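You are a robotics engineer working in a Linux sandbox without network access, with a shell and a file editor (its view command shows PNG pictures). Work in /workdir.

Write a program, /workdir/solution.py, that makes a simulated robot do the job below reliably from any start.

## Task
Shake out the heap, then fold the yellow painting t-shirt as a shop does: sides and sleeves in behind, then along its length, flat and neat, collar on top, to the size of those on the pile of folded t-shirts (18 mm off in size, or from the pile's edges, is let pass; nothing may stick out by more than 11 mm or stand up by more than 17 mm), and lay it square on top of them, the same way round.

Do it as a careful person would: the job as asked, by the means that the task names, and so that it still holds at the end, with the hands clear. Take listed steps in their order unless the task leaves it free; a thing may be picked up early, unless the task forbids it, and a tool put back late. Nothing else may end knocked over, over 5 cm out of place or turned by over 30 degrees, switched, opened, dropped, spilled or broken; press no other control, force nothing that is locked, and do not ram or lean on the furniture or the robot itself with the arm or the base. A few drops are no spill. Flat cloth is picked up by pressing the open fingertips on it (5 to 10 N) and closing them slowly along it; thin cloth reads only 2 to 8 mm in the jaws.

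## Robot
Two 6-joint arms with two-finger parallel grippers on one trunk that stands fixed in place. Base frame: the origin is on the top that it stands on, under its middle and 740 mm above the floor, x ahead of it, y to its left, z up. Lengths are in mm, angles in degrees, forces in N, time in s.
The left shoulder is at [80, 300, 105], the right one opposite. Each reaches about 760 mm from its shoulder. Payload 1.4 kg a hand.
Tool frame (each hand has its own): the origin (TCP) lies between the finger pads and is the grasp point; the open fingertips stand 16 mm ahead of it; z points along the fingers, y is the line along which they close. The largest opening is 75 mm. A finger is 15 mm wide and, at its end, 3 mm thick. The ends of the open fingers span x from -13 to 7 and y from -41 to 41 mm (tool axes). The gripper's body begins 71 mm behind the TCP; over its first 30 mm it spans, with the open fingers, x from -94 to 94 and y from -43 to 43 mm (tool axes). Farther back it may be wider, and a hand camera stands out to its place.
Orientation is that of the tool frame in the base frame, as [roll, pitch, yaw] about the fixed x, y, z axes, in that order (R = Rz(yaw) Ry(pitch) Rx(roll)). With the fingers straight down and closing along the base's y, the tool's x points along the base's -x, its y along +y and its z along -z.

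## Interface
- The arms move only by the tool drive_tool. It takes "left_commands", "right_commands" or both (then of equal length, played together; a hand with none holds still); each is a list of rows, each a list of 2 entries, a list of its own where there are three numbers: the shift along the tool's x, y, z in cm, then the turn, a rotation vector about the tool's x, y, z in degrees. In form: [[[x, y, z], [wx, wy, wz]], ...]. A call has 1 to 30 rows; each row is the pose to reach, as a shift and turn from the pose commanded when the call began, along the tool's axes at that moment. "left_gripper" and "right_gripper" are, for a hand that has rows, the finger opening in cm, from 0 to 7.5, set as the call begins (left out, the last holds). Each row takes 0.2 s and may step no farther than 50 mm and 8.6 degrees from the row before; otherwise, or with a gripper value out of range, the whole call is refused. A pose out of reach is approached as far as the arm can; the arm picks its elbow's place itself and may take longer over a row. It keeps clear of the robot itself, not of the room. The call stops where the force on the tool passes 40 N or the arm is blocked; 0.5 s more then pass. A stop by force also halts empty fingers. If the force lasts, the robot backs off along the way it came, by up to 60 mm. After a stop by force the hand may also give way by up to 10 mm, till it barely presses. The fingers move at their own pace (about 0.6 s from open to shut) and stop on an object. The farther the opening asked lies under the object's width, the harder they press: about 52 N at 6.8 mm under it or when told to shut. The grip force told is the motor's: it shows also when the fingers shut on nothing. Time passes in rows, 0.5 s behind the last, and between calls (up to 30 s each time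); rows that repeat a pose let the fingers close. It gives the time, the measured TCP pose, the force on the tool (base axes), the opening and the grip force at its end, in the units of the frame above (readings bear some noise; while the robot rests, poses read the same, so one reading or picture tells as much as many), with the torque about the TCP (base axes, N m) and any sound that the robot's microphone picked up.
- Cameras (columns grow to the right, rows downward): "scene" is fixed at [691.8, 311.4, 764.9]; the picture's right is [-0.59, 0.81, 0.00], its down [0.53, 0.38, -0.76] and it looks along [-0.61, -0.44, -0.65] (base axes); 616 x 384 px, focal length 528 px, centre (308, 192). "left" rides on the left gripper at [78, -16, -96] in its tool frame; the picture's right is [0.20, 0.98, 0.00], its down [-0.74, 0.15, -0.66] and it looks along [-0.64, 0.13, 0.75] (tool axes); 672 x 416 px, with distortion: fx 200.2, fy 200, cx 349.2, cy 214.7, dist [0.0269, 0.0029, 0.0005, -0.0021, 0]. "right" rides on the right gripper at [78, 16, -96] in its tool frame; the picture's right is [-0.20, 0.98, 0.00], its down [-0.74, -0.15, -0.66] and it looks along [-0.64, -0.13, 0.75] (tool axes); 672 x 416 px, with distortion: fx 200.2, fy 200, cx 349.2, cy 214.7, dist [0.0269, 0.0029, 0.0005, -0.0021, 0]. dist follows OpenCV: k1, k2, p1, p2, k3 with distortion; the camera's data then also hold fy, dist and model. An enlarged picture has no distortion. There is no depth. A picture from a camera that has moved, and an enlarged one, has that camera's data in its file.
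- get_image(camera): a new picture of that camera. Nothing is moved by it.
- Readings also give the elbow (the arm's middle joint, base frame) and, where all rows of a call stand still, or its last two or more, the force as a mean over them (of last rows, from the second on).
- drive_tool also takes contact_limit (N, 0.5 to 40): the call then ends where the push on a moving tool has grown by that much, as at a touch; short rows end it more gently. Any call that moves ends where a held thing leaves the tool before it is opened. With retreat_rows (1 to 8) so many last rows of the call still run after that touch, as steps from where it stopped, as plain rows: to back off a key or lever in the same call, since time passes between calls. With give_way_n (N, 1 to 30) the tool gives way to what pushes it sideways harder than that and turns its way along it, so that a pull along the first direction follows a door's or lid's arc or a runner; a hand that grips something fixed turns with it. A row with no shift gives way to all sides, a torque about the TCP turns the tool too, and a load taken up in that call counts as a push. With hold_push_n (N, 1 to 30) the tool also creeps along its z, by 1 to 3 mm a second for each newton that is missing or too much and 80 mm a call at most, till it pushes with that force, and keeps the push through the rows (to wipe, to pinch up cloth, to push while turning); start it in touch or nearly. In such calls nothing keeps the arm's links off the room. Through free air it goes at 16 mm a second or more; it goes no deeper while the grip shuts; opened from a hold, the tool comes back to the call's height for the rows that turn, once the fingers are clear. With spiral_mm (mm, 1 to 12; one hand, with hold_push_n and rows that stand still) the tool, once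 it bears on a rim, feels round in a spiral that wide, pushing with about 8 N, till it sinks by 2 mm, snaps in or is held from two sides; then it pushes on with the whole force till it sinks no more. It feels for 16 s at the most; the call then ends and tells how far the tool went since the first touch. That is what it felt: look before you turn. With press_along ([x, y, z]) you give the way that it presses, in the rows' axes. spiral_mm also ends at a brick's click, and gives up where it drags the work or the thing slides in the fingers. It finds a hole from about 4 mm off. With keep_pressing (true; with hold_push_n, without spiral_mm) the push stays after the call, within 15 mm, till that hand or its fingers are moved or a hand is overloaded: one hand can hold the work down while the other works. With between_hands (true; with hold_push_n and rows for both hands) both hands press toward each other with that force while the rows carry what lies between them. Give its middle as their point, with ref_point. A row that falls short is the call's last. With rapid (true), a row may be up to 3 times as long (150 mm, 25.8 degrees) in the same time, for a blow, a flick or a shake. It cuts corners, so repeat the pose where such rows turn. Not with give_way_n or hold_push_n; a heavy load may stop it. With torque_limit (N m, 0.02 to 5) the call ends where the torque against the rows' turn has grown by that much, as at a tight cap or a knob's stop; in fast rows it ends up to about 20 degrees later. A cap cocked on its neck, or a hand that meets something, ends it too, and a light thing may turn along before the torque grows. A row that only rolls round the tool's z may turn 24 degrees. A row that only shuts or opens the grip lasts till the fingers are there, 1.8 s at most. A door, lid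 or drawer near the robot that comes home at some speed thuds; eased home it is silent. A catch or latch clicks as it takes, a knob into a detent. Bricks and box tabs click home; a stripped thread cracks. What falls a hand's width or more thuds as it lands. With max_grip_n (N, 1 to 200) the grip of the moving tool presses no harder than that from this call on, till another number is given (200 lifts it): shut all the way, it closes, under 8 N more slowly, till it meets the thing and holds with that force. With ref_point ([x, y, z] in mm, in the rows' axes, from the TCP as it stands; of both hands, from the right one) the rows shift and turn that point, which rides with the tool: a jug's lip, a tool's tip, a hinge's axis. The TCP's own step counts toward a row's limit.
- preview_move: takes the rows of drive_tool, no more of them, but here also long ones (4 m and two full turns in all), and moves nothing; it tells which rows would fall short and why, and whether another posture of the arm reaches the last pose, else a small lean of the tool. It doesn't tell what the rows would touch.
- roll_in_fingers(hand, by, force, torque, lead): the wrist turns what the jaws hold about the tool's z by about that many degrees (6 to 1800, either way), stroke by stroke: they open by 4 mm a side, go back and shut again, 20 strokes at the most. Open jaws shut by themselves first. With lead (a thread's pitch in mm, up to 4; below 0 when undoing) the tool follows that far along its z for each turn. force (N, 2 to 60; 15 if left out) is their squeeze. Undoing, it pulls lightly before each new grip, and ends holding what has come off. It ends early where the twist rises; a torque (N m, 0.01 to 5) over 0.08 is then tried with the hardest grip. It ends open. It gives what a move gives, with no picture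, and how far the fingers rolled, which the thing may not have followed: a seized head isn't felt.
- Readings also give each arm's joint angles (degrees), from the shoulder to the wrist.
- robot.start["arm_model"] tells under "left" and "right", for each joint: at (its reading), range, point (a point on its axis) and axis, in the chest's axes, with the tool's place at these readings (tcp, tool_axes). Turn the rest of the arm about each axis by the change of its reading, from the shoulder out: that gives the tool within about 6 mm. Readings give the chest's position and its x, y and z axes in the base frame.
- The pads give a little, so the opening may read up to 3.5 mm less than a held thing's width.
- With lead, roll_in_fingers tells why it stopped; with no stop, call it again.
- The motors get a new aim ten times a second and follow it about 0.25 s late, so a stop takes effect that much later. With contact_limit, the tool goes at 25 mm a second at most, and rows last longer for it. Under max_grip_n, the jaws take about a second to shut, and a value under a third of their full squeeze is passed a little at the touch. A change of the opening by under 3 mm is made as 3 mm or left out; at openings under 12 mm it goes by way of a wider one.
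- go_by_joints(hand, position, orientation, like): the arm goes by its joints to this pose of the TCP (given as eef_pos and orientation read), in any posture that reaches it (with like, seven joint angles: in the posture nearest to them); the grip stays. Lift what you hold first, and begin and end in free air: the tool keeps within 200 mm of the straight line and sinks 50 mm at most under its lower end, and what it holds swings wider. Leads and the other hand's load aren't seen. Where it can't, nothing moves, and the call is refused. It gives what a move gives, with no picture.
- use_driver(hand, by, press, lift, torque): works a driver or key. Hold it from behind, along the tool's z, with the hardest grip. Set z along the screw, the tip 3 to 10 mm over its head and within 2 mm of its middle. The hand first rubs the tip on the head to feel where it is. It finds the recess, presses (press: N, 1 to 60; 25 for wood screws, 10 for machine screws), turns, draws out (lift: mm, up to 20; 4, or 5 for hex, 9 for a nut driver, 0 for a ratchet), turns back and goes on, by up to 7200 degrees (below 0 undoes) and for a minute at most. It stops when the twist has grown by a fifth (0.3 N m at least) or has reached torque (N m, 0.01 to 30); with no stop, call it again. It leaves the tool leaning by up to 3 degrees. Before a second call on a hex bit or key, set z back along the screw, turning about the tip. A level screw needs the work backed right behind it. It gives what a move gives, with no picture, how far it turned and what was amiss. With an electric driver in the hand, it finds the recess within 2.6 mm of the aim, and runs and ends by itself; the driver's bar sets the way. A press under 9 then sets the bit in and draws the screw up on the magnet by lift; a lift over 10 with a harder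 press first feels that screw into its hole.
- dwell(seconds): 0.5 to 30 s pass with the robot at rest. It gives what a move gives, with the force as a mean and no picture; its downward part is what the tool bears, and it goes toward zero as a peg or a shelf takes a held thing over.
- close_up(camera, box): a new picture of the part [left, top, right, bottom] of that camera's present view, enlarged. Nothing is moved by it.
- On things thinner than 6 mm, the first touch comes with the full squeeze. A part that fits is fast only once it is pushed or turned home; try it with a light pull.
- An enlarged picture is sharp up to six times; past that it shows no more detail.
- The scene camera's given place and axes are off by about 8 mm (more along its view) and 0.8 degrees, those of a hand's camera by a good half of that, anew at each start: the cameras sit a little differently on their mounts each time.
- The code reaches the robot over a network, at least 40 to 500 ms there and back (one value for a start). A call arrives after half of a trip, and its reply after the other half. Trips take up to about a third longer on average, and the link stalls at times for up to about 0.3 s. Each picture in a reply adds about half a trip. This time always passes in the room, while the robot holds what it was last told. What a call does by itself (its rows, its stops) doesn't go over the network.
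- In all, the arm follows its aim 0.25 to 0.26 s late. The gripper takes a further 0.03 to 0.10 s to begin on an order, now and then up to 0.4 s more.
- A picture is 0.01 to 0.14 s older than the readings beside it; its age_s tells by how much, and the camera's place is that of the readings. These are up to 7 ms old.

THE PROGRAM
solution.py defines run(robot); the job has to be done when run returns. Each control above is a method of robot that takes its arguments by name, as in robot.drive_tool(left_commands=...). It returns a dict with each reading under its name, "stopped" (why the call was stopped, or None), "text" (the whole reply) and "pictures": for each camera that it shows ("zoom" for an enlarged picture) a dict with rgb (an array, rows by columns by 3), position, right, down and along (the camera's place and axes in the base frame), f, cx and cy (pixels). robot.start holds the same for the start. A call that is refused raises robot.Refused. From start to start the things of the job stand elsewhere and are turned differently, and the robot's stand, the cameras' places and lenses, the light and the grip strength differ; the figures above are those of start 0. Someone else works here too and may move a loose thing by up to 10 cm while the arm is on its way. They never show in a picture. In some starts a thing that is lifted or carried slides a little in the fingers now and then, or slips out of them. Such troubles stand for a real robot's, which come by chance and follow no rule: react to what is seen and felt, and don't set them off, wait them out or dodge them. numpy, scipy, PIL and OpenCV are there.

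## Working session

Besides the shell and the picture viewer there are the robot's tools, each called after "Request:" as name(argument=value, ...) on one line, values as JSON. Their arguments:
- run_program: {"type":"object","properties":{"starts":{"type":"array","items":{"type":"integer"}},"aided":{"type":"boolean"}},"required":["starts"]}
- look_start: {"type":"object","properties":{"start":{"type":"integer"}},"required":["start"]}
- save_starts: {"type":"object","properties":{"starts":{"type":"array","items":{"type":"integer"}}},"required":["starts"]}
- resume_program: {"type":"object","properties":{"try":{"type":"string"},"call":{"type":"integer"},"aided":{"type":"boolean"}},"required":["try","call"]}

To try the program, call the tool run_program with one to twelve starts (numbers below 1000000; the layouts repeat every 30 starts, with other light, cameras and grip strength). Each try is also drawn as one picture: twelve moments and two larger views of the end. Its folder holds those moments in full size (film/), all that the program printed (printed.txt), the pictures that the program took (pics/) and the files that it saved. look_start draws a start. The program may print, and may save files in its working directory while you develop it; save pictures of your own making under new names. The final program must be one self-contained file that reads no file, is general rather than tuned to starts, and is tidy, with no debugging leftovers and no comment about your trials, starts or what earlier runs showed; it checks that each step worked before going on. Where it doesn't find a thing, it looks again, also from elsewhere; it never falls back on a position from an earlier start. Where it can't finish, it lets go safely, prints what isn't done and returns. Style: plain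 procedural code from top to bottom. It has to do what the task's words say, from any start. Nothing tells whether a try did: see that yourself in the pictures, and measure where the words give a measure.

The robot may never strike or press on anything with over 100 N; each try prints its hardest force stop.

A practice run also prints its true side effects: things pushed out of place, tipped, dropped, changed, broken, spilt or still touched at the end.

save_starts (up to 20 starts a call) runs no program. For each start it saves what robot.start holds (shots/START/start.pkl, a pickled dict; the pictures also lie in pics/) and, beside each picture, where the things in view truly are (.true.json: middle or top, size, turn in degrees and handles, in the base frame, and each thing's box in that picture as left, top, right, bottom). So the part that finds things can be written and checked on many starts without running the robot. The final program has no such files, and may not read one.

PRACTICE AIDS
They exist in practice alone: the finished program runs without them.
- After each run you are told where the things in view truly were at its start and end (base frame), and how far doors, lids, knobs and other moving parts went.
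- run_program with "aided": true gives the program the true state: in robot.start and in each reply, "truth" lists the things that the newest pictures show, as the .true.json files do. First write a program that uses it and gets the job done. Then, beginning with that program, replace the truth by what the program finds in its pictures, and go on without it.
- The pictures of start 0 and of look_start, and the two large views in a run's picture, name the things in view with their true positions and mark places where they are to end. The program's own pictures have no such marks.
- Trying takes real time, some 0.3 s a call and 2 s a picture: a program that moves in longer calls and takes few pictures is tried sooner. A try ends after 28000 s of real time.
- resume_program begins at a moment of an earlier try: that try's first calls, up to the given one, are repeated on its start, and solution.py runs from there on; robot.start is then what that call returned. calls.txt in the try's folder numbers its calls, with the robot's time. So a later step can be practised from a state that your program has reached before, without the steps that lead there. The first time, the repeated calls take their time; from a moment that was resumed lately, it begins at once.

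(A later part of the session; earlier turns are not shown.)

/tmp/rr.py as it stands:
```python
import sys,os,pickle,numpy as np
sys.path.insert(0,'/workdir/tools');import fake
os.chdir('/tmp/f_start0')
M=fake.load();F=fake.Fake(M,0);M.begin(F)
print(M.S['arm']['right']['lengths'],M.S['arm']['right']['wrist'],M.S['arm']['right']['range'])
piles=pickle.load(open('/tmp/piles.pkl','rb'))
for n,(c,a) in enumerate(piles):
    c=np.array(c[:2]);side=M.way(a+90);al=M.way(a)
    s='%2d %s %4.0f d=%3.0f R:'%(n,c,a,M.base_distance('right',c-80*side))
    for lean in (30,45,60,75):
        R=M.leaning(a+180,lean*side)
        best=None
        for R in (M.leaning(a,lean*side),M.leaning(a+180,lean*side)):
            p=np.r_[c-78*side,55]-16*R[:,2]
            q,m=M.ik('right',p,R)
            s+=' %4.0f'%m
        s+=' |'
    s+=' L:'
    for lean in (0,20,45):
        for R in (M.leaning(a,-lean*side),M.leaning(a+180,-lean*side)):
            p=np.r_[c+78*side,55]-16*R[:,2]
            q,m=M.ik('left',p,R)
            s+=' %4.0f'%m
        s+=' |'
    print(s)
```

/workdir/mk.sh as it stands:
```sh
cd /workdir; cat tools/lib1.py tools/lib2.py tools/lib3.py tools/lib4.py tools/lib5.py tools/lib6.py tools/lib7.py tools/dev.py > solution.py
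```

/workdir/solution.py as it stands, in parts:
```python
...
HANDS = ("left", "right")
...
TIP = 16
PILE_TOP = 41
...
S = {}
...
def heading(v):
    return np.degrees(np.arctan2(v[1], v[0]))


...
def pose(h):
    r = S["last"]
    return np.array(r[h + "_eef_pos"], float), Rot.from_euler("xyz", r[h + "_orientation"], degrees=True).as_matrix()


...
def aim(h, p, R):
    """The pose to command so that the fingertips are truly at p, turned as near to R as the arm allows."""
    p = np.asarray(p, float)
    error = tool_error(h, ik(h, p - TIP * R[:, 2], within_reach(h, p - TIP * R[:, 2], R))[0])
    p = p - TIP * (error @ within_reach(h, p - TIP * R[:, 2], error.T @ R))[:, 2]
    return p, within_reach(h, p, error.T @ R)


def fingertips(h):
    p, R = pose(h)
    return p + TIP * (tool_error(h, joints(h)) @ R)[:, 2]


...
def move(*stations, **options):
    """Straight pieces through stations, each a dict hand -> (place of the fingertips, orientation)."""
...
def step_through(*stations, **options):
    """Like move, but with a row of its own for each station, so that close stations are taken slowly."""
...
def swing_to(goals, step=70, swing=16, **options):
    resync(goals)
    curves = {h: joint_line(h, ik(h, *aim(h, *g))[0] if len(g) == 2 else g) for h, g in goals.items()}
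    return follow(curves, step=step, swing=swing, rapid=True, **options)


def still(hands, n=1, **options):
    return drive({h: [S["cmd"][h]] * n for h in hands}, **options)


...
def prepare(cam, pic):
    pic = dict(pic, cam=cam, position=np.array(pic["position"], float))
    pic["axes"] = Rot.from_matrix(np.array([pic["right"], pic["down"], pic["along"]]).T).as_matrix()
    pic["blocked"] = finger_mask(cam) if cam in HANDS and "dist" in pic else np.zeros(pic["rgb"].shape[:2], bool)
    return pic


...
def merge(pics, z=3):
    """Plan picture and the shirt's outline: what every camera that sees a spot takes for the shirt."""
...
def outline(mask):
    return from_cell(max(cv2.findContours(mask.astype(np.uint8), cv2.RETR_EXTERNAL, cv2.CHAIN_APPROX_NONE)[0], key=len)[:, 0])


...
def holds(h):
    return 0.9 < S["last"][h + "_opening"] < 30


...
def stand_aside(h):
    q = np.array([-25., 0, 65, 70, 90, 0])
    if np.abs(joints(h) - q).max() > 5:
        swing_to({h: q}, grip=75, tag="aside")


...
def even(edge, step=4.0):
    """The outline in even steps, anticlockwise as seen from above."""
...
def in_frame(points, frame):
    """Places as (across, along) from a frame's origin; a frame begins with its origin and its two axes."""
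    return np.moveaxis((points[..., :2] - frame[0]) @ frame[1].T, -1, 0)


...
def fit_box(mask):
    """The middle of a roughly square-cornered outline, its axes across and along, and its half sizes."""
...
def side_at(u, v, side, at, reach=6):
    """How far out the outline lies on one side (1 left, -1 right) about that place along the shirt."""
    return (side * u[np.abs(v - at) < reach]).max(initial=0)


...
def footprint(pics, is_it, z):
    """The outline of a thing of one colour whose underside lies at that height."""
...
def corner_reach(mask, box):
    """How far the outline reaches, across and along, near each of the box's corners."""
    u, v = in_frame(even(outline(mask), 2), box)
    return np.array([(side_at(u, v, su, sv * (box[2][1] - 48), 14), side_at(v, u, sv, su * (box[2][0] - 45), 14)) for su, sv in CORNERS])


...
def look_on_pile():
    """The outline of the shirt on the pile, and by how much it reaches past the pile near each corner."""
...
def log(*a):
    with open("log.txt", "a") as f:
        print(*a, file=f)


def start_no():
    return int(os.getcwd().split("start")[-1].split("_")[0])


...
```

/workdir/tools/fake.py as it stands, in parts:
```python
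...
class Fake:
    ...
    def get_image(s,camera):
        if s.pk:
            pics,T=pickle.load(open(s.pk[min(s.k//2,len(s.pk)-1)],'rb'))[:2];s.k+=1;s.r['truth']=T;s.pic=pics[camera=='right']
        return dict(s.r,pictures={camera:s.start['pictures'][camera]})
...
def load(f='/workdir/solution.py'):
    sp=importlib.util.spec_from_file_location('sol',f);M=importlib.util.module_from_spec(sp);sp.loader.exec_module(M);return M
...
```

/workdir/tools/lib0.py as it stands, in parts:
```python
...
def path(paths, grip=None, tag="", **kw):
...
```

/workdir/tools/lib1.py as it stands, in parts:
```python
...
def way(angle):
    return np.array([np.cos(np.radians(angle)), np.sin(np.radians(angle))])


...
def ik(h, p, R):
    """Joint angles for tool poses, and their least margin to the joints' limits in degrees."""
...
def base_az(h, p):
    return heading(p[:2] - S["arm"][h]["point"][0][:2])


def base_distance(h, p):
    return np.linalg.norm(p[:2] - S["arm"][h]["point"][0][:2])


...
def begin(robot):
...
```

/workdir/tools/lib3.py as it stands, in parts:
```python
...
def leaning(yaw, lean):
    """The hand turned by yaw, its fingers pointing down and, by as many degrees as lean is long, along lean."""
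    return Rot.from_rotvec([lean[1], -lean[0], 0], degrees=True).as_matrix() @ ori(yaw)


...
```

```bash
cd /workdir; sed -i 's/enumerate(piles)/piles.items()/' /tmp/rr.py; python /tmp/rr.py
```

```text
[252.27191679 263.97223339  73.95851395] [-4.40297574e+01 -1.93708055e-04 -1.66301972e+02] [[-148.  173.]
 [ -88.  118.]
 [   2.  175.]
 [ -88.   88.]
 [   2.  178.]
 [-118.  118.]]
 0 [357. 412.]    7 d=703 R:  -91  -49 |  -51   -7 |  -17    7 |    7   16 | L:   19  -32 |    5  -21 |  -19   -9 |
 1 [322. 417.]    8 d=694 R:  -81  -42 |  -41    1 |   -7    8 |   18   17 | L:   22  -28 |    8  -17 |  -15   -8 |
 2 [346. 387.]   -4 d=669 R:  -49  -21 |   -4   13 |   33   16 |   37   22 | L:   20  -24 |    4  -14 |  -22  -13 |
 3 [324. 383.]   -7 d=655 R:  -33  -11 |   13   17 |   41   20 |   35   24 | L:   22  -19 |    6   -9 |  -20  -13 |
 4 [377. 358.]   -9 d=654 R:  -35  -10 |   10   15 |   43   18 |   36   22 | L:   18  -27 |    2  -17 |  -29  -14 |
 5 [380. 424.]   -1 d=719 R:  -91  -58 |  -49  -13 |  -13   13 |   11   20 | L:   15  -25 |   -4  -16 |  -38  -20 |
 6 [323. 410.]   -8 d=679 R:  -48  -29 |   -2   18 |   37   21 |   34   24 | L:   21  -14 |    2   -5 |  -27  -17 |
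 7 [367. 352.]   -3 d=647 R:  -38   -6 |    4    9 |   41   13 |   39   20 | L:   20  -33 |    7  -22 |  -16   -8 |
 8 [331. 463.]    1 d=735 R: -100  -70 |  -57  -25 |  -20   13 |    3   21 | L:   18  -16 |   -3   -8 |  -40  -22 |
 9 [368. 426.]    4 d=718 R:  -97  -59 |  -57  -16 |  -22    9 |    2   18 | L:   17  -28 |    1  -18 |  -35  -15 |
10 [310. 400.]   10 d=675 R:  -70  -29 |  -31    0 |    3    6 |   28   16 | L:   23  -31 |   11  -19 |   -9   -5 |
11 [336. 338.]   -2 d=621 R:  -18    7 |   25    9 |   48   14 |   39   20 | L:   22  -33 |   11  -21 |   -8   -5 |
12 [330. 361.]  -11 d=636 R:  -15    2 |   32   20 |   39   22 |   34   25 | L:   22  -20 |    6  -10 |  -19  -12 |
13 [368. 339.]  -13 d=632 R:  -14    6 |   33   19 |   40   21 |   35   24 | L:   19  -25 |    3  -15 |  -25  -13 |
14 [336. 415.]    3 d=694 R:  -75  -41 |  -33    4 |    2   12 |   27   19 | L:   20  -25 |    5  -15 |  -21  -12 |
15 [329. 342.]   27 d=647 R:  -87  -28 |  -62  -27 |  -38  -21 |  -13   -5 | L:   24  -60 |   23  -47 |   14  -23 |
16 [325. 445.]  -16 d=711 R:  -62  -57 |  -14   -8 |   25   28 |   31   28 | L:   19   -2 |   -6    0 |  -43  -32 |
17 [357. 429.]    4 d=716 R:  -95  -58 |  -54  -14 |  -19   10 |    5   18 | L:   18  -27 |    1  -17 |  -30  -15 |
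18 [343. 411.]   -7 d=688 R:  -58  -36 |  -12   12 |   26   20 |   35   23 | L:   19  -17 |    0   -8 |  -34  -19 |
19 [339. 429.]   -6 d=704 R:  -69  -47 |  -24    0 |   14   19 |   35   23 | L:   19  -15 |   -1   -7 |  -41  -21 |
20 [378. 331.]   -4 d=634 R:  -29    4 |   13    8 |   49   13 |   40   20 | L:   19  -36 |    7  -25 |  -14   -8 |
21 [379. 379.]  -11 d=673 R:  -46  -24 |    0   17 |   38   20 |   35   24 | L:   17  -22 |   -2  -13 |  -39  -20 |
22 [334. 450.]  -21 d=718 R:  -64  -65 |  -16  -17 |   23   22 |   29   30 | L:   17    1 |  -10   -3 |  -44  -46 |
23 [359. 364.]   21 d=674 R:  -98  -42 |  -69  -20 |  -42  -13 |  -16    3 | L:   22  -55 |   18  -41 |    6  -21 |
24 [375. 373.]    0 d=671 R:  -60  -24 |  -19    6 |   17   11 |   41   18 | L:   18  -33 |    5  -22 |  -20   -9 |
25 [333. 325.]  -16 d=603 R:   13   23 |   39   24 |   37   25 |   33   26 | L:   22  -22 |    7  -12 |  -17  -10 |
26 [390. 431.]    9 d=736 R: -121  -76 |  -84  -36 |  -51   -1 |  -27   14 | L:   15  -35 |   -0  -24 |  -35  -13 |
27 [368. 417.]   17 d=721 R: -122  -70 |  -90  -35 |  -59   -5 |  -35    9 | L:   19  -43 |    9  -31 |  -10  -13 |
28 [393. 401.]    6 d=709 R:  -98  -55 |  -60  -13 |  -26    5 |   -2   15 | L:   16  -36 |    2  -26 |  -25  -10 |
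29 [334. 375.]   16 d=667 R:  -80  -29 |  -46  -10 |  -15   -3 |   10   10 | L:   23  -45 |   15  -31 |   -1  -12 |
```

```bash
cd /workdir; cat > /tmp/rr2.py <<'E'
import sys,os,pickle,numpy as np
sys.path.insert(0,'/workdir/tools');import fake
os.chdir('/tmp/f_start0')
M=fake.load();F=fake.Fake(M,0);M.begin(F)
piles=pickle.load(open('/tmp/piles.pkl','rb'))
print('at packet, right hand')
for c in ([350,-10],[350,-60],[380,-60],[330,20]):
  for a in (-12,0,12):
    c=np.array(c,float);side=M.way(a+90);s='%s %d'%(c,a)
    for lean in (30,45,55):
        for fl in (0,180):
            R=M.leaning(a+fl,lean*side);q,m=M.ik('right',np.r_[c-90*side,12]-16*R[:,2],R);s+=' %4.0f'%m
        s+=' |'
    s+=' L'
    for lean in (30,45,55):
        R=M.leaning(a,-lean*side);q,m=M.ik('left',np.r_[c+90*side,12]-16*R[:,2],R);s+=' %4.0f'%m
    print(s)
print('at pile')
for n,(c,a) in piles.items():
    c=np.array(c[:2]);side=M.way(a+90);p=np.r_[c-78*side,58]
    s='%2d %s %4.0f d=%3.0f rel%3.0f R:'%(n,c,a,M.base_distance('right',p),a+90-M.base_az('right',p))
    for lean in (65,75,82):
        for tw in (0,-10,-20,-30):
            R=M.leaning(a+tw,lean*M.way(a+90+tw))
            q,m=M.ik('right',p-16*R[:,2],R)
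            s+=' %4.0f'%m
        s+=' |'
    print(s)
E
python /tmp/rr2.py; grep -n "" runs/025_start59/calls.txt | sed -n '/35[0-9]\.[0-9]/p' | head -20; tail -30 runs/025_start59/calls.txt | cut -c1-150; grep offsets runs/025_start5[0789]/log.txt runs/025_start51/log.txt
```

```text
at packet, right hand
[350. -10.] -12   53  -16 |   44  -17 |   38  -17 | L   37   42   33
[350. -10.] 0   48  -35 |   44  -40 |   34  -42 | L   49   45   35
[350. -10.] 12   36  -53 |   39  -61 |   33  -57 | L   55   44   38
[350. -60.] -12   52  -27 |   45  -32 |   35  -35 | L   39   44   34
[350. -60.] 0   44  -47 |   43  -55 |   33  -62 | L   51   47   38
[350. -60.] 12   33  -60 |   32  -50 |   28  -41 | L   59   46   39
[380. -60.] -12   51  -30 |   45  -34 |   35  -36 | L   34   42   33
[380. -60.] 0   41  -48 |   43  -56 |   33  -62 | L   47   47   37
[380. -60.] 12   29  -59 |   27  -49 |   23  -41 | L   58   53   44
[330.  20.] -12   51   -7 |   39   -8 |   33   -6 | L   38   41   33
[330.  20.] 0   52  -27 |   46  -30 |   35  -30 | L   49   44   34
[330.  20.] 12   41  -45 |   43  -51 |   33  -56 | L   48   39   33
at pile
 0 [357. 412.]    7 d=705 rel 33 R:   -8   13   30   32 |    7   28   34   30 |   12   33   31   29 |
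 1 [322. 417.]    8 d=696 rel 31 R:    3   23   36   31 |   17   37   33   30 |   23   33   31   29 |
 2 [346. 387.]   -4 d=671 rel 21 R:   42   36   31   25 |   37   33   30   26 |   33   31   29   27 |
 3 [324. 383.]   -7 d=657 rel 16 R:   39   33   28   22 |   35   31   28   24 |   32   30   28   26 |
 4 [377. 358.]   -9 d=656 rel 19 R:   41   35   29   24 |   36   32   29   25 |   33   30   28   27 |
 5 [380. 424.]   -1 d=720 rel 25 R:   -3   14   28   27 |   11   29   31   28 |   16   32   30   28 |
 6 [323. 410.]   -8 d=681 rel 14 R:   38   32   27   21 |   34   31   27   23 |   31   29   28   26 |
 7 [367. 352.]   -3 d=649 rel 25 R:   46   39   33   27 |   39   35   31   28 |   34   32   30   28 |
 8 [331. 463.]    1 d=737 rel 23 R:  -11    5   17   24 |    3   20   30   27 |    8   25   29   27 |
 9 [368. 426.]    4 d=720 rel 30 R:  -13    7   22   30 |    2   21   33   29 |    7   27   31   29 |
10 [310. 400.]   10 d=677 rel 33 R:   13   34   37   32 |   27   38   34   30 |   33   34   31   29 |
11 [336. 338.]   -2 d=623 rel 24 R:   45   39   33   27 |   39   35   31   27 |   34   32   30   28 |
12 [330. 361.]  -11 d=638 rel 13 R:   38   32   26   20 |   34   30   27   23 |   31   29   27   25 |
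13 [368. 339.]  -13 d=634 rel 14 R:   39   33   27   21 |   35   31   27   24 |   32   30   28   26 |
14 [336. 415.]    3 d=696 rel 27 R:   12   31   34   28 |   26   35   32   28 |   32   32   30   28 |
15 [329. 342.]   27 d=648 rel 55 R:  -30    1   28   46 |  -13   18   41   39 |   -2   25   37   34 |
16 [325. 445.]  -16 d=713 rel  4 R:   32   27   21   15 |   31   27   24   19 |   29   28   26   23 |
17 [357. 429.]    4 d=718 rel 29 R:   -9   10   25   29 |    5   25   32   29 |   11   30   30   28 |
18 [343. 411.]   -7 d=690 rel 16 R:   36   34   28   22 |   35   32   28   24 |   32   30   28   26 |
19 [339. 429.]   -6 d=705 rel 17 R:   24   34   28   22 |   35   32   28   25 |   32   30   28   26 |
20 [378. 331.]   -4 d=635 rel 25 R:   46   39   33   28 |   40   35   31   28 |   34   32   30   28 |
21 [379. 379.]  -11 d=675 rel 16 R:   39   33   28   22 |   35   31   28   24 |   32   30   28   26 |
22 [334. 450.]  -21 d=720 rel -1 R:   29   24   18   11 |   29   25   22   17 |   28   27   25   22 |
23 [359. 364.]   21 d=676 rel 50 R:  -33   -4   20   40 |  -17   11   35   37 |   -8   18   35   33 |
24 [375. 373.]    0 d=673 rel 28 R:   26   41   35   29 |   41   36   32   29 |   35   32   30   28 |
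25 [333. 325.]  -16 d=605 rel  9 R:   35   30   24   17 |   33   29   25   21 |   31   29   27   24 |
26 [390. 431.]    9 d=738 rel 37 R:  -42  -20   -1   13 |  -27   -5   13   27 |  -22    0   18   30 |
27 [368. 417.]   17 d=723 rel 44 R:  -51  -25   -3   14 |  -35  -10   11   29 |  -28   -4   16   31 |
28 [393. 401.]    6 d=711 rel 35 R:  -17    5   23   33 |   -2   19   34   31 |    4   25   32   30 |
29 [334. 375.]   16 d=669 rel 42 R:   -5   20   41   37 |   10   35   38   34 |   17   36   33   31 |
221:221 350.1 s drive_tool
222:222 350.2 s get_image
223:223 350.3 s get_image
224:224 350.4 s close_up
225:225 350.5 s close_up
226:226 352.5 s drive_tool
227:227 354.1 s drive_tool
228:228 354.1 s get_image
229:229 355.9 s drive_tool
230:230 356.0 s get_image
231:231 358.6 s drive_tool
224 350.4 s close_up
225 350.5 s close_up
226 352.5 s drive_tool
227 354.1 s drive_tool
228 354.1 s get_image
229 355.9 s drive_tool
230 356.0 s get_image
231 358.6 s drive_tool
232 360.0 s drive_tool
233 362.0 s drive_tool
234 367.0 s drive_tool
235 368.0 s drive_tool
236 369.3 s drive_tool
237 371.4 s drive_tool
238 371.4 s get_image
239 373.2 s drive_tool
240 373.3 s get_image
241 376.0 s drive_tool
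242 377.3 s drive_tool
243 378.5 s drive_tool
244 379.7 s drive_tool
245 380.8 s drive_tool
246 383.2 s drive_tool
247 385.8 s drive_tool
248 388.4 s drive_tool
249 391.4 s drive_tool
250 393.6 s drive_tool
251 393.6 s get_image
252 395.4 s drive_tool
253 395.5 s get_image
runs/025_start50/log.txt:offsets left [ 0.4 -2.2  2.1  0.7  0.3 -0.3]
runs/025_start50/log.txt:offsets right [-0.1 -0.8 -0.9 -0.2  0.1 -0.2]
runs/025_start57/log.txt:offsets left [ 0.2  1.3  0.3  5.2  0.5 -0.5]
runs/025_start57/log.txt:offsets right [ 0.3 -2.5  0.8 -0.6  0.   0.3]
runs/025_start58/log.txt:offsets left [ 0.1  0.5 -0.3 -0.7 -0.4  0.3]
runs/025_start58/log.txt:offsets right [-0.7  0.1 -2.7  1.6  0.4  0.4]
runs/025_start59/log.txt:offsets left [-0.3  0.  -1.8  2.1 -0.2  0.2]
runs/025_start59/log.txt:offsets right [ 0.2  0.6  0.5  0.8  0.  -0.3]
runs/025_start51/log.txt:offsets left [-0.   3.3 -0.4  2.   0.2  0.1]
runs/025_start51/log.txt:offsets right [ 1.2  3.5  1.7  1.8  0.1 -0.2]
```

```bash
cd /workdir; cat > tools/exp_base.py <<'E'


def resume_setup(robot, src):
    import glob, re
    begin(robot)
    for l in open(src + "/log.txt"):
        if l.startswith("offsets"):
            S["offsets"][l.split()[1]] = np.radians([float(x) for x in re.findall(r"-?\d+\.\d*", l)])
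    pic, (p, R) = prepare("left", robot.get_image(camera="left")["pictures"]["left"]), pose("left")
    S["mount"] = dict(pic, position=R.T @ (pic["position"] - p), axes=R.T @ pic["axes"])
    pics, _, box = pickle.load(open(sorted(glob.glob(src + "/*_pile.pkl"))[-1], "rb"))
    seen = pickle.load(open(sorted(glob.glob(src + "/*_pile.pkl"))[-2], "rb"))[2]
    mask = footprint(pics, is_red, PILE_TOP - 12)
    S.update(pile=box, pile_seen_from=seen, pile_reach=corner_reach(mask, box), pile_edge=box[0][1] - box[2] @ np.abs(box[1][:, 1]))
    pics = pickle.load(open(sorted(glob.glob(src + "/*[0-9]_length.pkl"))[-1], "rb"))[0]
    return merge(pics, 15)[1]


def snap(name):
    ims = [S["robot"].get_image(camera=h)["pictures"][h]["rgb"] for h in HANDS]
    S["k"] = S.get("k", 0) + 1
    cv2.imwrite("snap%d_%s.png" % (S["k"], name), np.hstack(ims)[..., ::-1])
E
cat > tools/exp1.py <<'E'


def edge_hold(h, p, outward, lean):
    """The hand with its jaws round an edge, pointing inward by lean, and turned toward its arm as far as it must."""
    for twist in range(0, 41, 2):
        d = way(heading(outward) - twist * (h == "right"))
        R = leaning(heading(d) + (90 if h == "right" else -90), -lean * d)
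        if h == "left" or ik(h, *aim(h, p, R))[1] > 8 and ik(h, p - TIP * R[:, 2], R)[1] > 8:
            break
    return p, R


def scoop(mask, box, hands, lean=45, width=44, depth=22):
    centre, (across, along), half = box
    u, v = in_frame(even(outline(mask), 2), box)

    def at(out, z, opening=width):
        stations = {}
        for h, s in zip(HANDS, (1, -1)):
            if h in hands:
                c = np.r_[-s * across * np.cos(np.radians(lean)), np.sin(np.radians(lean))]
                stations[h] = edge_hold(h, np.r_[centre + s * (side_at(u, v, s, 0, 15) + out) * across, z] + (opening / 2 + 2) * c, s * across, lean)
        return stations
    swing_to(at(12, 70), grip=width, hold=1, tag="over")
    step_through(at(12, 30), at(12, 10), at(12, 3), at(12, -1), at(0, -1), at(-depth / 2, -1), at(-depth, -1), at(-depth, -1), tag="scoop")
    snap("scooped")
    step_through(*[at(-depth, 0, w) for w in np.linspace(width, 10, 6)[1:]], grip=0, max_grip_n=45, tag="shut")
    snap("shut")
    return all(holds(h) for h in hands)


def ease(x, a, b):
    s = np.clip((x - a) / (b - a), 0, 1)
    return s * s * (3 - 2 * s)


def carry(box):
    centre, axes, half = S["pile"]
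    a0, b0 = in_frame(box[0], S["pile"])
    turn0 = heading(box[1][1]) - heading(axes[1])
    span = np.linalg.norm(fingertips("left") - fingertips("right"))
    log("carry", round(a0), round(b0), round(turn0), "span", round(span), "width", 2 * box[2][0])

    def at(a, out=0, up=0):
        middle = centre + np.array([a, b0 * (1 - ease(a, a0, -110))]) @ axes
        across = way(heading(axes[0]) + turn0 * (1 - ease(a, a0, -170)))
        z = {"left": np.interp(a, [a0, min(a0 + 40, -265), -235, -120, -40, 0], [25, 60, 125, 125, 85, 56]),
             "right": np.interp(a, [a0, -200, -130, -70, -25, 0], [14, 18, 55, 80, 70, 56])}
        lean = {"left": np.interp(a, [a0, -235], [45, 15]), "right": np.interp(a, [a0, -200, -60], [45, 65, 72])}
        apart = np.sqrt(span ** 2 - (z["left"] - z["right"]) ** 2) / 2
        return {h: edge_hold(h, np.r_[middle + s * (apart + out) * across, z[h] + up], s * across, lean[h]) for h, s in zip(HANDS, (1, -1))}
    for first, last in ((a0, -215), (-215, -110), (-110, 0)):
        move(*[at(a) for a in np.linspace(first, last, 7)[1:]], step=22, tag="carry")
        snap("carry")
    still(HANDS, 1, grip=26, tag="open")
    snap("open")
    move(at(0, 15, 10), at(0, 40, 25), at(0, 50, 80), step=25, tag="off")


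def run(robot):
    mask = resume_setup(robot, "/workdir/runs/025_start%d" % start_no())
    box = fit_box(mask)
    if scoop(mask, box, HANDS):
        carry(box)
    stand_aside("right")
    S["name"] = "dragged"
    look_on_pile()
E
cat > /tmp/dryx.py <<'E'
import sys,os,pickle,numpy as np,cv2
sys.path.insert(0,'/workdir/tools');import fake
n=sys.argv[1];os.makedirs(f'/tmp/f_start{n}',exist_ok=True);os.chdir(f'/tmp/f_start{n}');os.system('rm -f *')
M=fake.load();F=fake.Fake(M,int(n)%30);M.S['dry']=1
M.run(F);print(open('log.txt').read())
E
cat tools/fake.py; sh mk.sh; cat tools/exp_base.py tools/exp1.py >> solution.py; python /tmp/dryx.py 59
```

```text
"""Kinematic stand-in for the robot, only to catch slips in the code before a real try."""
import pickle,numpy as np,sys,importlib.util,os
from scipy.spatial.transform import Rotation as Rot
class Refused(Exception):pass
class Fake:
    Refused=Refused
    def __init__(s,M,n):
        s.M=M;s.k=0;s.pk=[];s.start=pickle.load(open(f'/workdir/shots/{n}/start.pkl','rb'));s.r=dict(s.start)
        import json;s.start['truth']=s.r['truth']=json.load(open(f'/workdir/shots/{n}/pics/000_scene.true.json'))['things']
        s.c={h:(np.array(s.r[h+'_eef_pos']),Rot.from_euler('xyz',s.r[h+'_orientation'],degrees=True).as_matrix()) for h in('left','right')}
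    def drive_tool(s,**k):
        s.r=dict(s.r);lim=3 if k.get('rapid') else 1;n=0
        for h in('left','right'):
            rows=k.get(h+'_commands')
            if rows is None: continue
            assert 1<=len(rows)<=30;n=len(rows)
            p0,R0=s.c[h];pp,RR=p0,R0
            for d,w in rows:
                p=p0+R0@np.array(d)*10;R=R0@Rot.from_rotvec(w,degrees=True).as_matrix()
                if np.linalg.norm(p-pp)>50*lim or np.degrees(Rot.from_matrix(RR.T@R).magnitude())>8.6*lim: raise Refused('step %s %.1f %.1f'%(h,np.linalg.norm(p-pp),np.degrees(Rot.from_matrix(RR.T@R).magnitude())))
                pp,RR=p,R;q,miss=s.M.ik(h,p,R);miss=3-miss
                if miss>3: print('   reach',h,p.round(),round(miss),q.round())
            s.c[h]=(pp,RR);pp=pp.copy();pp[1]-=(8*(1 if h=='left' else -1) if abs(pp[1]+40)>175 and s.r[h+'_opening']<10 and pp[2]>300 else 0);s.r[h+'_eef_pos']=pp.tolist();s.r[h+'_orientation']=Rot.from_matrix(RR).as_euler('xyz',degrees=True).tolist();s.r[h+'_joint angles']=np.insert(q,2,0).tolist()
            if h+'_gripper' in k: s.r[h+'_opening']=max(4,k[h+'_gripper']*10)
        s.r['clock']+=n*.2+.8
        return s.r
    def get_image(s,camera):
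        if s.pk:
            pics,T=pickle.load(open(s.pk[min(s.k//2,len(s.pk)-1)],'rb'))[:2];s.k+=1;s.r['truth']=T;s.pic=pics[camera=='right']
        return dict(s.r,pictures={camera:s.start['pictures'][camera]})
    def close_up(s,camera,box): return dict(s.r,pictures={'zoom':s.start['pictures'][camera]})
    def dwell(s,seconds): return s.r
def load(f='/workdir/solution.py'):
    sp=importlib.util.spec_from_file_location('sol',f);M=importlib.util.module_from_spec(sp);sp.loader.exec_module(M);return M
if __name__=='__main__':
    for n in sys.argv[1:]:
        os.makedirs(f'/tmp/f_start{n}',exist_ok=True);os.chdir(f'/tmp/f_start{n}');os.system('rm -f *')
        M=load();F=Fake(M,int(n)%30);
        if os.environ.get('PK'):
            import glob;files=sorted(f for f in glob.glob(os.environ['PK']+'/*.pkl') if 'zoom' not in f)
            def photo(h): F.pk=files;F.get_image(h);M.S['last']['truth']=F.r['truth'];return F.pic
            M.photo=photo
        M.run(F);print(n,'clock',F.r['clock'])
over t=1.8/0 | l [355  97  98] e[0 0 0]/0 tilt43 F[-1  0  0] o44.0 g0 | r [ 353 -116   98] e[0 0 0]/0 tilt46 F[-1  0  0] o44.0 g0 c169 
scoop t=4.2/0 | l [355  63  27] e[0 0 0]/0 tilt43 F[-1  0  0] o44.0 g0 | r [353 -82  27] e[0 0 0]/0 tilt46 F[-1  0  0] o44.0 g0 c101 
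shut t=6.0/0 | l [355  75  16] e[0 0 0]/0 tilt43 F[-1  0  0] o4.0 g0 | r [353 -94  16] e[0 0 0]/0 tilt46 F[-1  0  0] o4.0 g0 c125 
carry -377 -96 -18 span 146 width 200.6651423028381
carry t=9.0/0 | l [353 215 140] e[0 0 0]/0 tilt13 F[-1  0  0] o4.0 g0 | r [383 102  25] e[0 0 0]/0 tilt64 F[-1  0  0] o4.0 g0 c121 
carry t=11.0/0 | l [346 342 135] e[0 0 0]/0 tilt13 F[-1  0  0] o4.0 g0 | r [391 195  69] e[0 0 0]/0 tilt70 F[-1  0  0] o4.0 g0 c124 
carry t=13.2/0 | l [312 452  71] e[0 0 0]/0 tilt13 F[-1  0  0] o4.0 g0 | r [360 294  61] e[0 0 0]/0 tilt73 F[-1  0  0] o4.0 g0 c122 
open t=14.2/0 | l [312 452  71] e[0 0 0]/0 tilt13 F[-1  0  0] o26.0 g0 | r [360 294  61] e[0 0 0]/0 tilt73 F[-1  0  0] o26.0 g0 c122 
off t=16.0/0 | l [295 499 151] e[0 0 0]/0 tilt13 F[-1  0  0] o26.0 g0 | r [375 246 141] e[0 0 0]/0 tilt73 F[-1  0  0] o26.0 g0 c219 
aside t=19.4/0 | r [ 382 -450  326] e[0 0 0]/0 tilt45 F[-1  0  0] o75.0 g0 c538 
pile t=21.6/0 | l [306 334 316] e[0 0 0]/0 tilt42 F[-1  0  0] o75.0 g0 c476 
pile t=23.6/1 | l [411 549 284] e[0 0 0]/0 tilt34 F[-1  0  0] o75.0 g0 c547 
   T [[250, 142, 2], [268, 66, 1], [147, 44, 1], [318, 122, 3]] [192, -30, 2] 0.17 128.0
   TC [[-337, -100], [-191, -76], [-221, -260], [-353, -262]] red [334.0, 375.0, 31.0] 16.0 top 128.0
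```

Request:
resume_program(try="025_start59", call=230, aided=true)

```text
start 59: the program ran to its end; ended at 384 s after 26 calls; force stops 1, the hardest at 40 N; side effects: none; picture: runs/026_start59/film.png
truly, at the start (base frame, mm): yellow painting t-shirt middle [245.0, 61.0, 35.0], its own corners (two of the hem, then the upper outer ends) [[250.0, 142.0, 2.0], [268.0, 66.0, 1.0], [147.0, 44.0, 1.0], [318.0, 122.0, 3.0]], the middle of its top edge [192.0, -30.0, 2.0], 17% lying open; folded red t-shirt middle [334.0, 375.0, 31.0], turned 106.0 degrees; folded blue t-shirt middle [325.0, 362.0, 10.0], turned 104.0 degrees
truly, at the end (base frame, mm): yellow painting t-shirt middle [349.0, 364.0, 56.0], its own corners (two of the hem, then the upper outer ends) [[278.0, 297.0, 54.0], [262.0, 346.0, 56.0], [289.0, 437.0, 53.0], [327.0, 315.0, 55.0]], the middle of its top edge [240.0, 325.0, 44.0], 25% lying open; folded red t-shirt middle [323.0, 401.0, 31.0], turned 110.0 degrees; folded blue t-shirt middle [318.0, 379.0, 10.0], turned 106.0 degrees
```

```bash
cd /workdir; d=$(ls -d runs/026*); ls $d $d/film; cat $d/log.txt | cut -c1-230
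```

```text
runs/026_start59:
01_dragged.pkl
01_dragged.png
calls.txt
film
film.png
log.txt
pics
printed.txt
snap1_scooped.png
snap2_shut.png
snap3_carry.png
snap4_carry.png
snap5_carry.png
snap6_open.png
solution.py

runs/026_start59/film:
00_0s.png
01_27s.png
02_46s.png
03_72s.png
04_90s.png
05_113s.png
06_136s.png
07_172s.png
08_210s.png
09_261s.png
10_308s.png
11_384s.png
over t=358.6/3 | l [356  94  98] e[0 3 0]/0 tilt43 F[3 0 0] o43.8 g0 | r [ 355 -118   95] e[-2  2  3]/1 tilt45 F[-3 -1 -1] o43.8 g0 c168 
scoop t=360.5/11 | l [353  81  28] e[  2 -18   0]/0 tilt43 F[ 1  0 -1] o43.8 g0 | r [ 356 -111   30] e[-3 29 -3]/2 tilt45 F[ 0 -2  3] o43.8 g0 c148 STOP stopped in row 7 (right hand): the force on the tool passed its limit at 40 N
     NOTE stopped in row 7 (right hand): the force on the tool passed its limit at 40 N (the readings are from after the stop); the commanded pose is now the measured one
shut t=362.2/24 | l [355  72  22] e[ 0  3 -6]/1 tilt45 F[-2  0  3] o5.6 g47 | r [353 -88  22] e[ 0 -6 -6]/2 tilt48 F[2 0 4] o5.9 g47 c117 
carry -377 -96 -18 span 137 width 200.6651423028381
carry t=365.2/56 | l [354 209 141] e[1 0 0]/1 tilt14 F[-2  1 -3] o5.2 g45 | r [380 108  24] e[2 0 0]/0 tilt64 F[-5 -2  2] o5.9 g46 c112 
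carry t=367.3/78 | l [347 339 135] e[ 0 -2  1]/0 tilt14 F[5 1 0] o5.2 g45 | r [389 200  66] e[ 1 -1  3]/1 tilt70 F[-1 -1  1] o5.9 g46 c117 
carry t=369.6/105 | l [313 444  74] e[ 0  4 -3]/1 tilt15 F[ 0 -1  2] o5.2 g45 | r [357 299  67] e[ 1 -1 -6]/1 tilt74 F[ 1 -1  4] o5.6 g46 c108 
open t=375.3/141 | l [312 446  74] e[ 0  2 -2]/1 tilt14 F[-1 -1  0] o26.2 g0 | r [357 299  69] e[ 1 -1 -8]/1 tilt74 F[-1 -3  4] o25.5 g0 c110 
off t=377.1/154 | l [297 496 150] e[-1 -1  1]/0 tilt12 F[-1 -1 -1] o26.2 g0 | r [372 252 137] e[ 1 -1  4]/0 tilt73 F[-2  0 -2] o25.5 g0 c211 
aside t=380.2/157 | r [ 385 -451  324] e[-3  1  2]/0 tilt45 F[2 0 4] o74.9 g0 c539 
pile t=382.2/158 | l [304 336 319] e[ 1 -1 -2]/0 tilt42 F[0 0 1] o74.9 g0 c476 
pile t=384.1/160 | l [410 552 286] e[ 1 -3 -2]/1 tilt34 F[-2 -2 -1] o74.9 g0 c548 
ONPILE dragged [[-9, 0], [21, 3], [-11, -5], [9, -1]] size [196 223] off [-12   2] -0.9 out [5. 4.]
   T [[278, 297, 54], [262, 346, 56], [289, 437, 53], [327, 315, 55]] [240, 325, 44] 0.25 83.0
   TC [[-151, 99], [45, 119], [54, -71], [-128, -100]] red [323.0, 401.0, 31.0] 20.0 top 83.0
```

```bash
cd /workdir; cat > tools/snaps.py <<'E'
import sys,glob,cv2,numpy as np
d=sorted(glob.glob('/workdir/runs/%s_*'%sys.argv[1]))[0]
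ims=[]
for f in sorted(glob.glob(d+'/snap*.png')):
    im=cv2.imread(f);im=np.hstack([im[20:380,100:600],im[20:380,772:1272]]);im=cv2.resize(im,None,fx=.8,fy=.8,interpolation=cv2.INTER_AREA)
    cv2.putText(im,f.split('/')[-1],(2,14),0,.5,(0,0,255),1);ims.append(im)
e=[cv2.resize(cv2.imread(f),(350,288),interpolation=cv2.INTER_CUBIC) for f in sorted(glob.glob(d+'/[0-9][0-9]_*.png'))]
for i in range(0,len(e),2):
    c=np.zeros((288,800,3),np.uint8)
    for j,x in enumerate(e[i:i+2]): c[:,400*j:400*j+350]=x
    ims.append(c)
if len(ims)%2: ims.append(ims[0]*0)
cv2.imwrite('/workdir/view/a.png',np.vstack([np.hstack(ims[i:i+2]) for i in range(0,len(ims),2)]))
E
python tools/snaps.py 026
```

```text
(no output)
```

View /workdir/view/a.png

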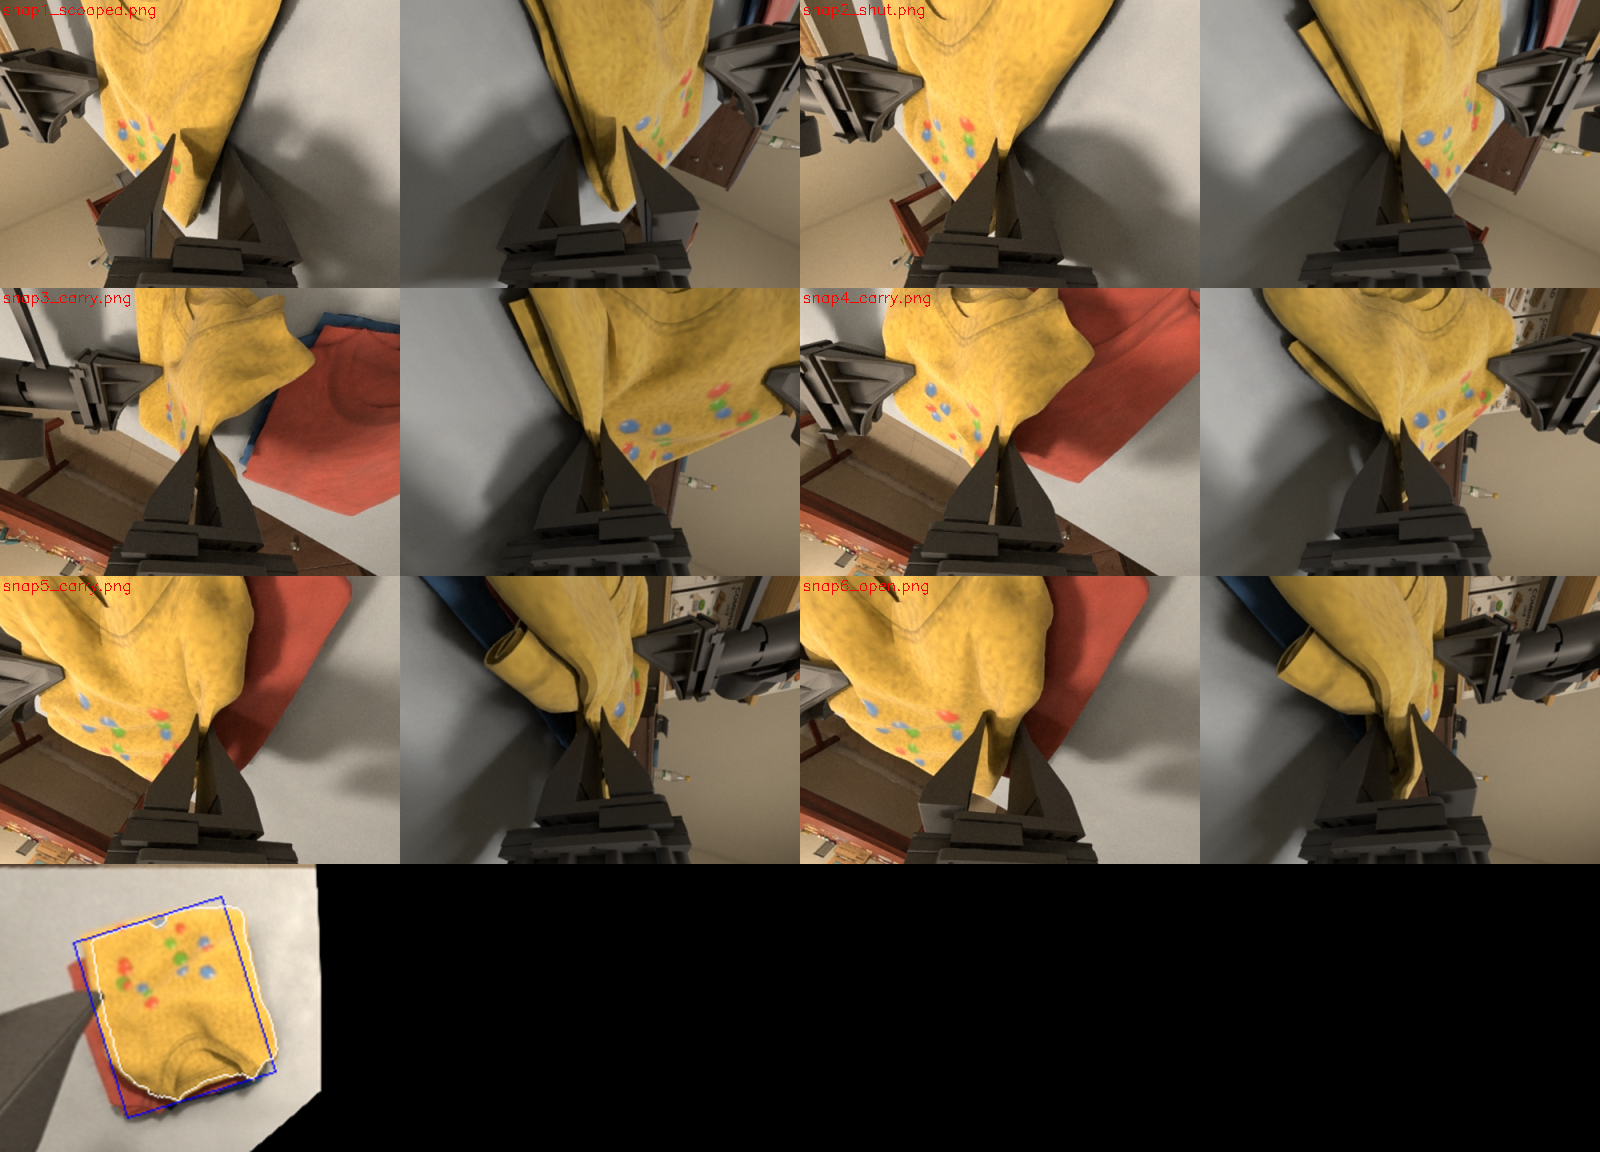

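View /workdir/runs/026_start59/film.png

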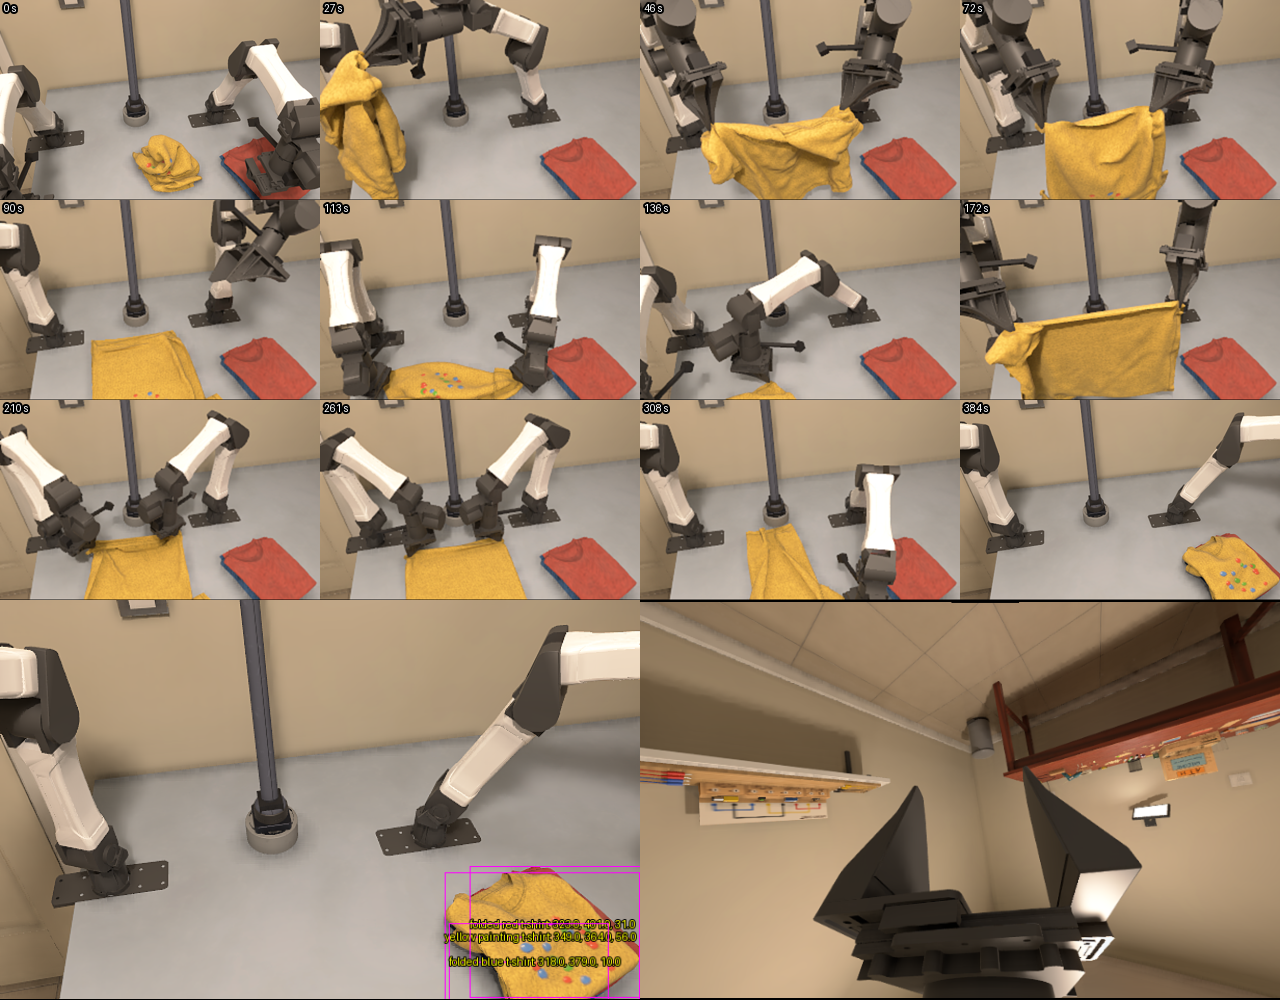

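```bash
cd /workdir; cat > /tmp/rr3.py <<'E'
import sys,os,pickle,numpy as np
sys.path.insert(0,'/workdir/tools');import fake
os.chdir('/tmp/f_start0')
M=fake.load();F=fake.Fake(M,0);M.begin(F)
piles=pickle.load(open('/tmp/piles.pkl','rb'))
for n,(c,a) in piles.items():
    c=np.array(c[:2]);side=M.way(a+90)
    s='%2d %s %4.0f L:'%(n,c,a)
    for z in (58,150):
      p=np.r_[c+78*side,z]
      for lean in (20,30,45):
        for tw in (0,20,40):
            R=M.leaning(a+tw,-lean*M.way(a+90+tw))
            q,m=M.ik('left',p-16*R[:,2],R)
            s+=' %3.0f'%m
        s+=' |'
      s+='|'
    print(s)
E
python /tmp/rr3.py
```

```text
 0 [357. 412.]    7 L:   5  13  22 |  -4   9  23 | -19  -0  22 || -19  -9   1 | -30 -13   2 | -47 -21   2 ||
 1 [322. 417.]    8 L:   7  14  23 |  -1  10  22 | -15   0  19 || -15  -7   2 | -23 -11   2 | -39 -20  -1 ||
 2 [346. 387.]   -4 L:   4  11  20 |  -6   6  19 | -22  -6  14 || -20 -11  -1 | -32 -17  -2 | -50 -27  -5 ||
 3 [324. 383.]   -7 L:   5  12  20 |  -4   5  18 | -20  -6  12 || -17 -10  -1 | -27 -16  -3 | -51 -27  -8 ||
 4 [377. 358.]   -9 L:   1   9  19 |  -9   4  19 | -29  -7  15 || -26 -14  -3 | -39 -20  -3 | -48 -33  -5 ||
 5 [380. 424.]   -1 L:  -5   4  15 | -19  -2  14 | -38 -16  11 || -33 -29  -8 | -38 -33  -8 | -47 -40 -11 ||
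 6 [323. 410.]   -8 L:   2   8  16 |  -9   1  13 | -28 -13   5 || -22 -14  -5 | -37 -22  -8 | -52 -37 -15 ||
 7 [367. 352.]   -3 L:   6  14  23 |  -2  10  24 | -17   2  23 || -17  -8   2 | -26 -11   4 | -47 -19   3 ||
 8 [331. 463.]    1 L:  -3   4  14 | -16  -4  11 | -41 -19   4 || -36 -22  -9 | -41 -36 -12 | -50 -44 -18 ||
 9 [368. 426.]    4 L:  -0   9  19 | -11   3  19 | -38  -8  16 || -34 -16  -3 | -38 -22  -3 | -47 -38  -4 ||
10 [310. 400.]   10 L:  11  17  25 |   3  13  25 |  -9   5  23 || -11  -3   4 | -18  -7   5 | -30 -15   3 ||
11 [336. 338.]   -2 L:  11  18  26 |   4  14  26 |  -9   6  25 || -11  -3   5 | -18  -6   6 | -30 -14   5 ||
12 [330. 361.]  -11 L:   5  12  20 |  -4   6  18 | -20  -6  12 || -17 -10  -1 | -27 -16  -3 | -48 -26  -8 ||
13 [368. 339.]  -13 L:   2  10  19 |  -7   5  19 | -25  -6  15 || -22 -12  -2 | -40 -18  -2 | -49 -30  -5 ||
14 [336. 415.]    3 L:   4  12  21 |  -5   6  20 | -21  -4  16 || -19 -10  -1 | -30 -16  -1 | -49 -26  -4 ||
15 [329. 342.]   27 L:  22  29  36 |  20  30  41 |  13  29  42 ||   1   8  14 |  -1   9  19 |  -7   9  25 ||
16 [325. 445.]  -16 L:  -6  -1   8 | -22 -12   1 | -44 -39 -11 || -38 -35 -17 | -43 -39 -25 | -53 -48 -41 ||
17 [357. 429.]    4 L:   1   9  19 |  -9   4  18 | -31  -8  15 || -28 -15  -3 | -39 -21  -3 | -48 -34  -5 ||
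18 [343. 411.]   -7 L:  -0   7  16 | -12  -0  13 | -35 -14   6 || -27 -17  -6 | -42 -26  -8 | -50 -45 -14 ||
19 [339. 429.]   -6 L:  -2   5  14 | -14  -3  11 | -41 -18   4 || -32 -20  -8 | -42 -31 -11 | -50 -45 -18 ||
20 [378. 331.]   -4 L:   7  15  24 |  -1  12  26 | -15   4  26 || -17  -7   3 | -25 -10   5 | -46 -16   6 ||
21 [379. 379.]  -11 L:  -3   5  15 | -16  -2  14 | -39 -16   8 || -35 -22  -8 | -40 -34  -9 | -48 -42 -13 ||
22 [334. 450.]  -21 L: -11  -5   3 | -34 -20  -4 | -44 -39 -20 || -38 -34 -31 | -43 -40 -34 | -53 -48 -42 ||
23 [359. 364.]   21 L:  17  25  33 |  13  26  38 |   5  24  44 ||  -4   5  13 |  -7   5  17 | -15   4  23 ||
24 [375. 373.]    0 L:   4  13  22 |  -4   9  23 | -20  -0  22 || -20 -10   1 | -33 -13   3 | -46 -22   3 ||
25 [333. 325.]  -16 L:   7  13  21 |  -2   8  20 | -17  -3  14 || -15  -8   0 | -25 -14  -1 | -41 -24  -5 ||
26 [390. 431.]    9 L:  -1   9  20 | -11   5  22 | -35  -4  22 || -32 -17  -2 | -36 -22   0 | -44 -36   2 ||
27 [368. 417.]   17 L:   9  18  27 |   2  16  30 | -10  10  33 || -14  -4   6 | -21  -6  10 | -36 -10  13 ||
28 [393. 401.]    6 L:   2  11  22 |  -7   8  24 | -26  -0  25 || -32 -13  -0 | -36 -16   3 | -44 -24   5 ||
29 [334. 375.]   16 L:  15  22  30 |   9  21  33 |  -1  15  35 ||  -6   1   9 | -11  -0  12 | -21  -5  14 ||
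```

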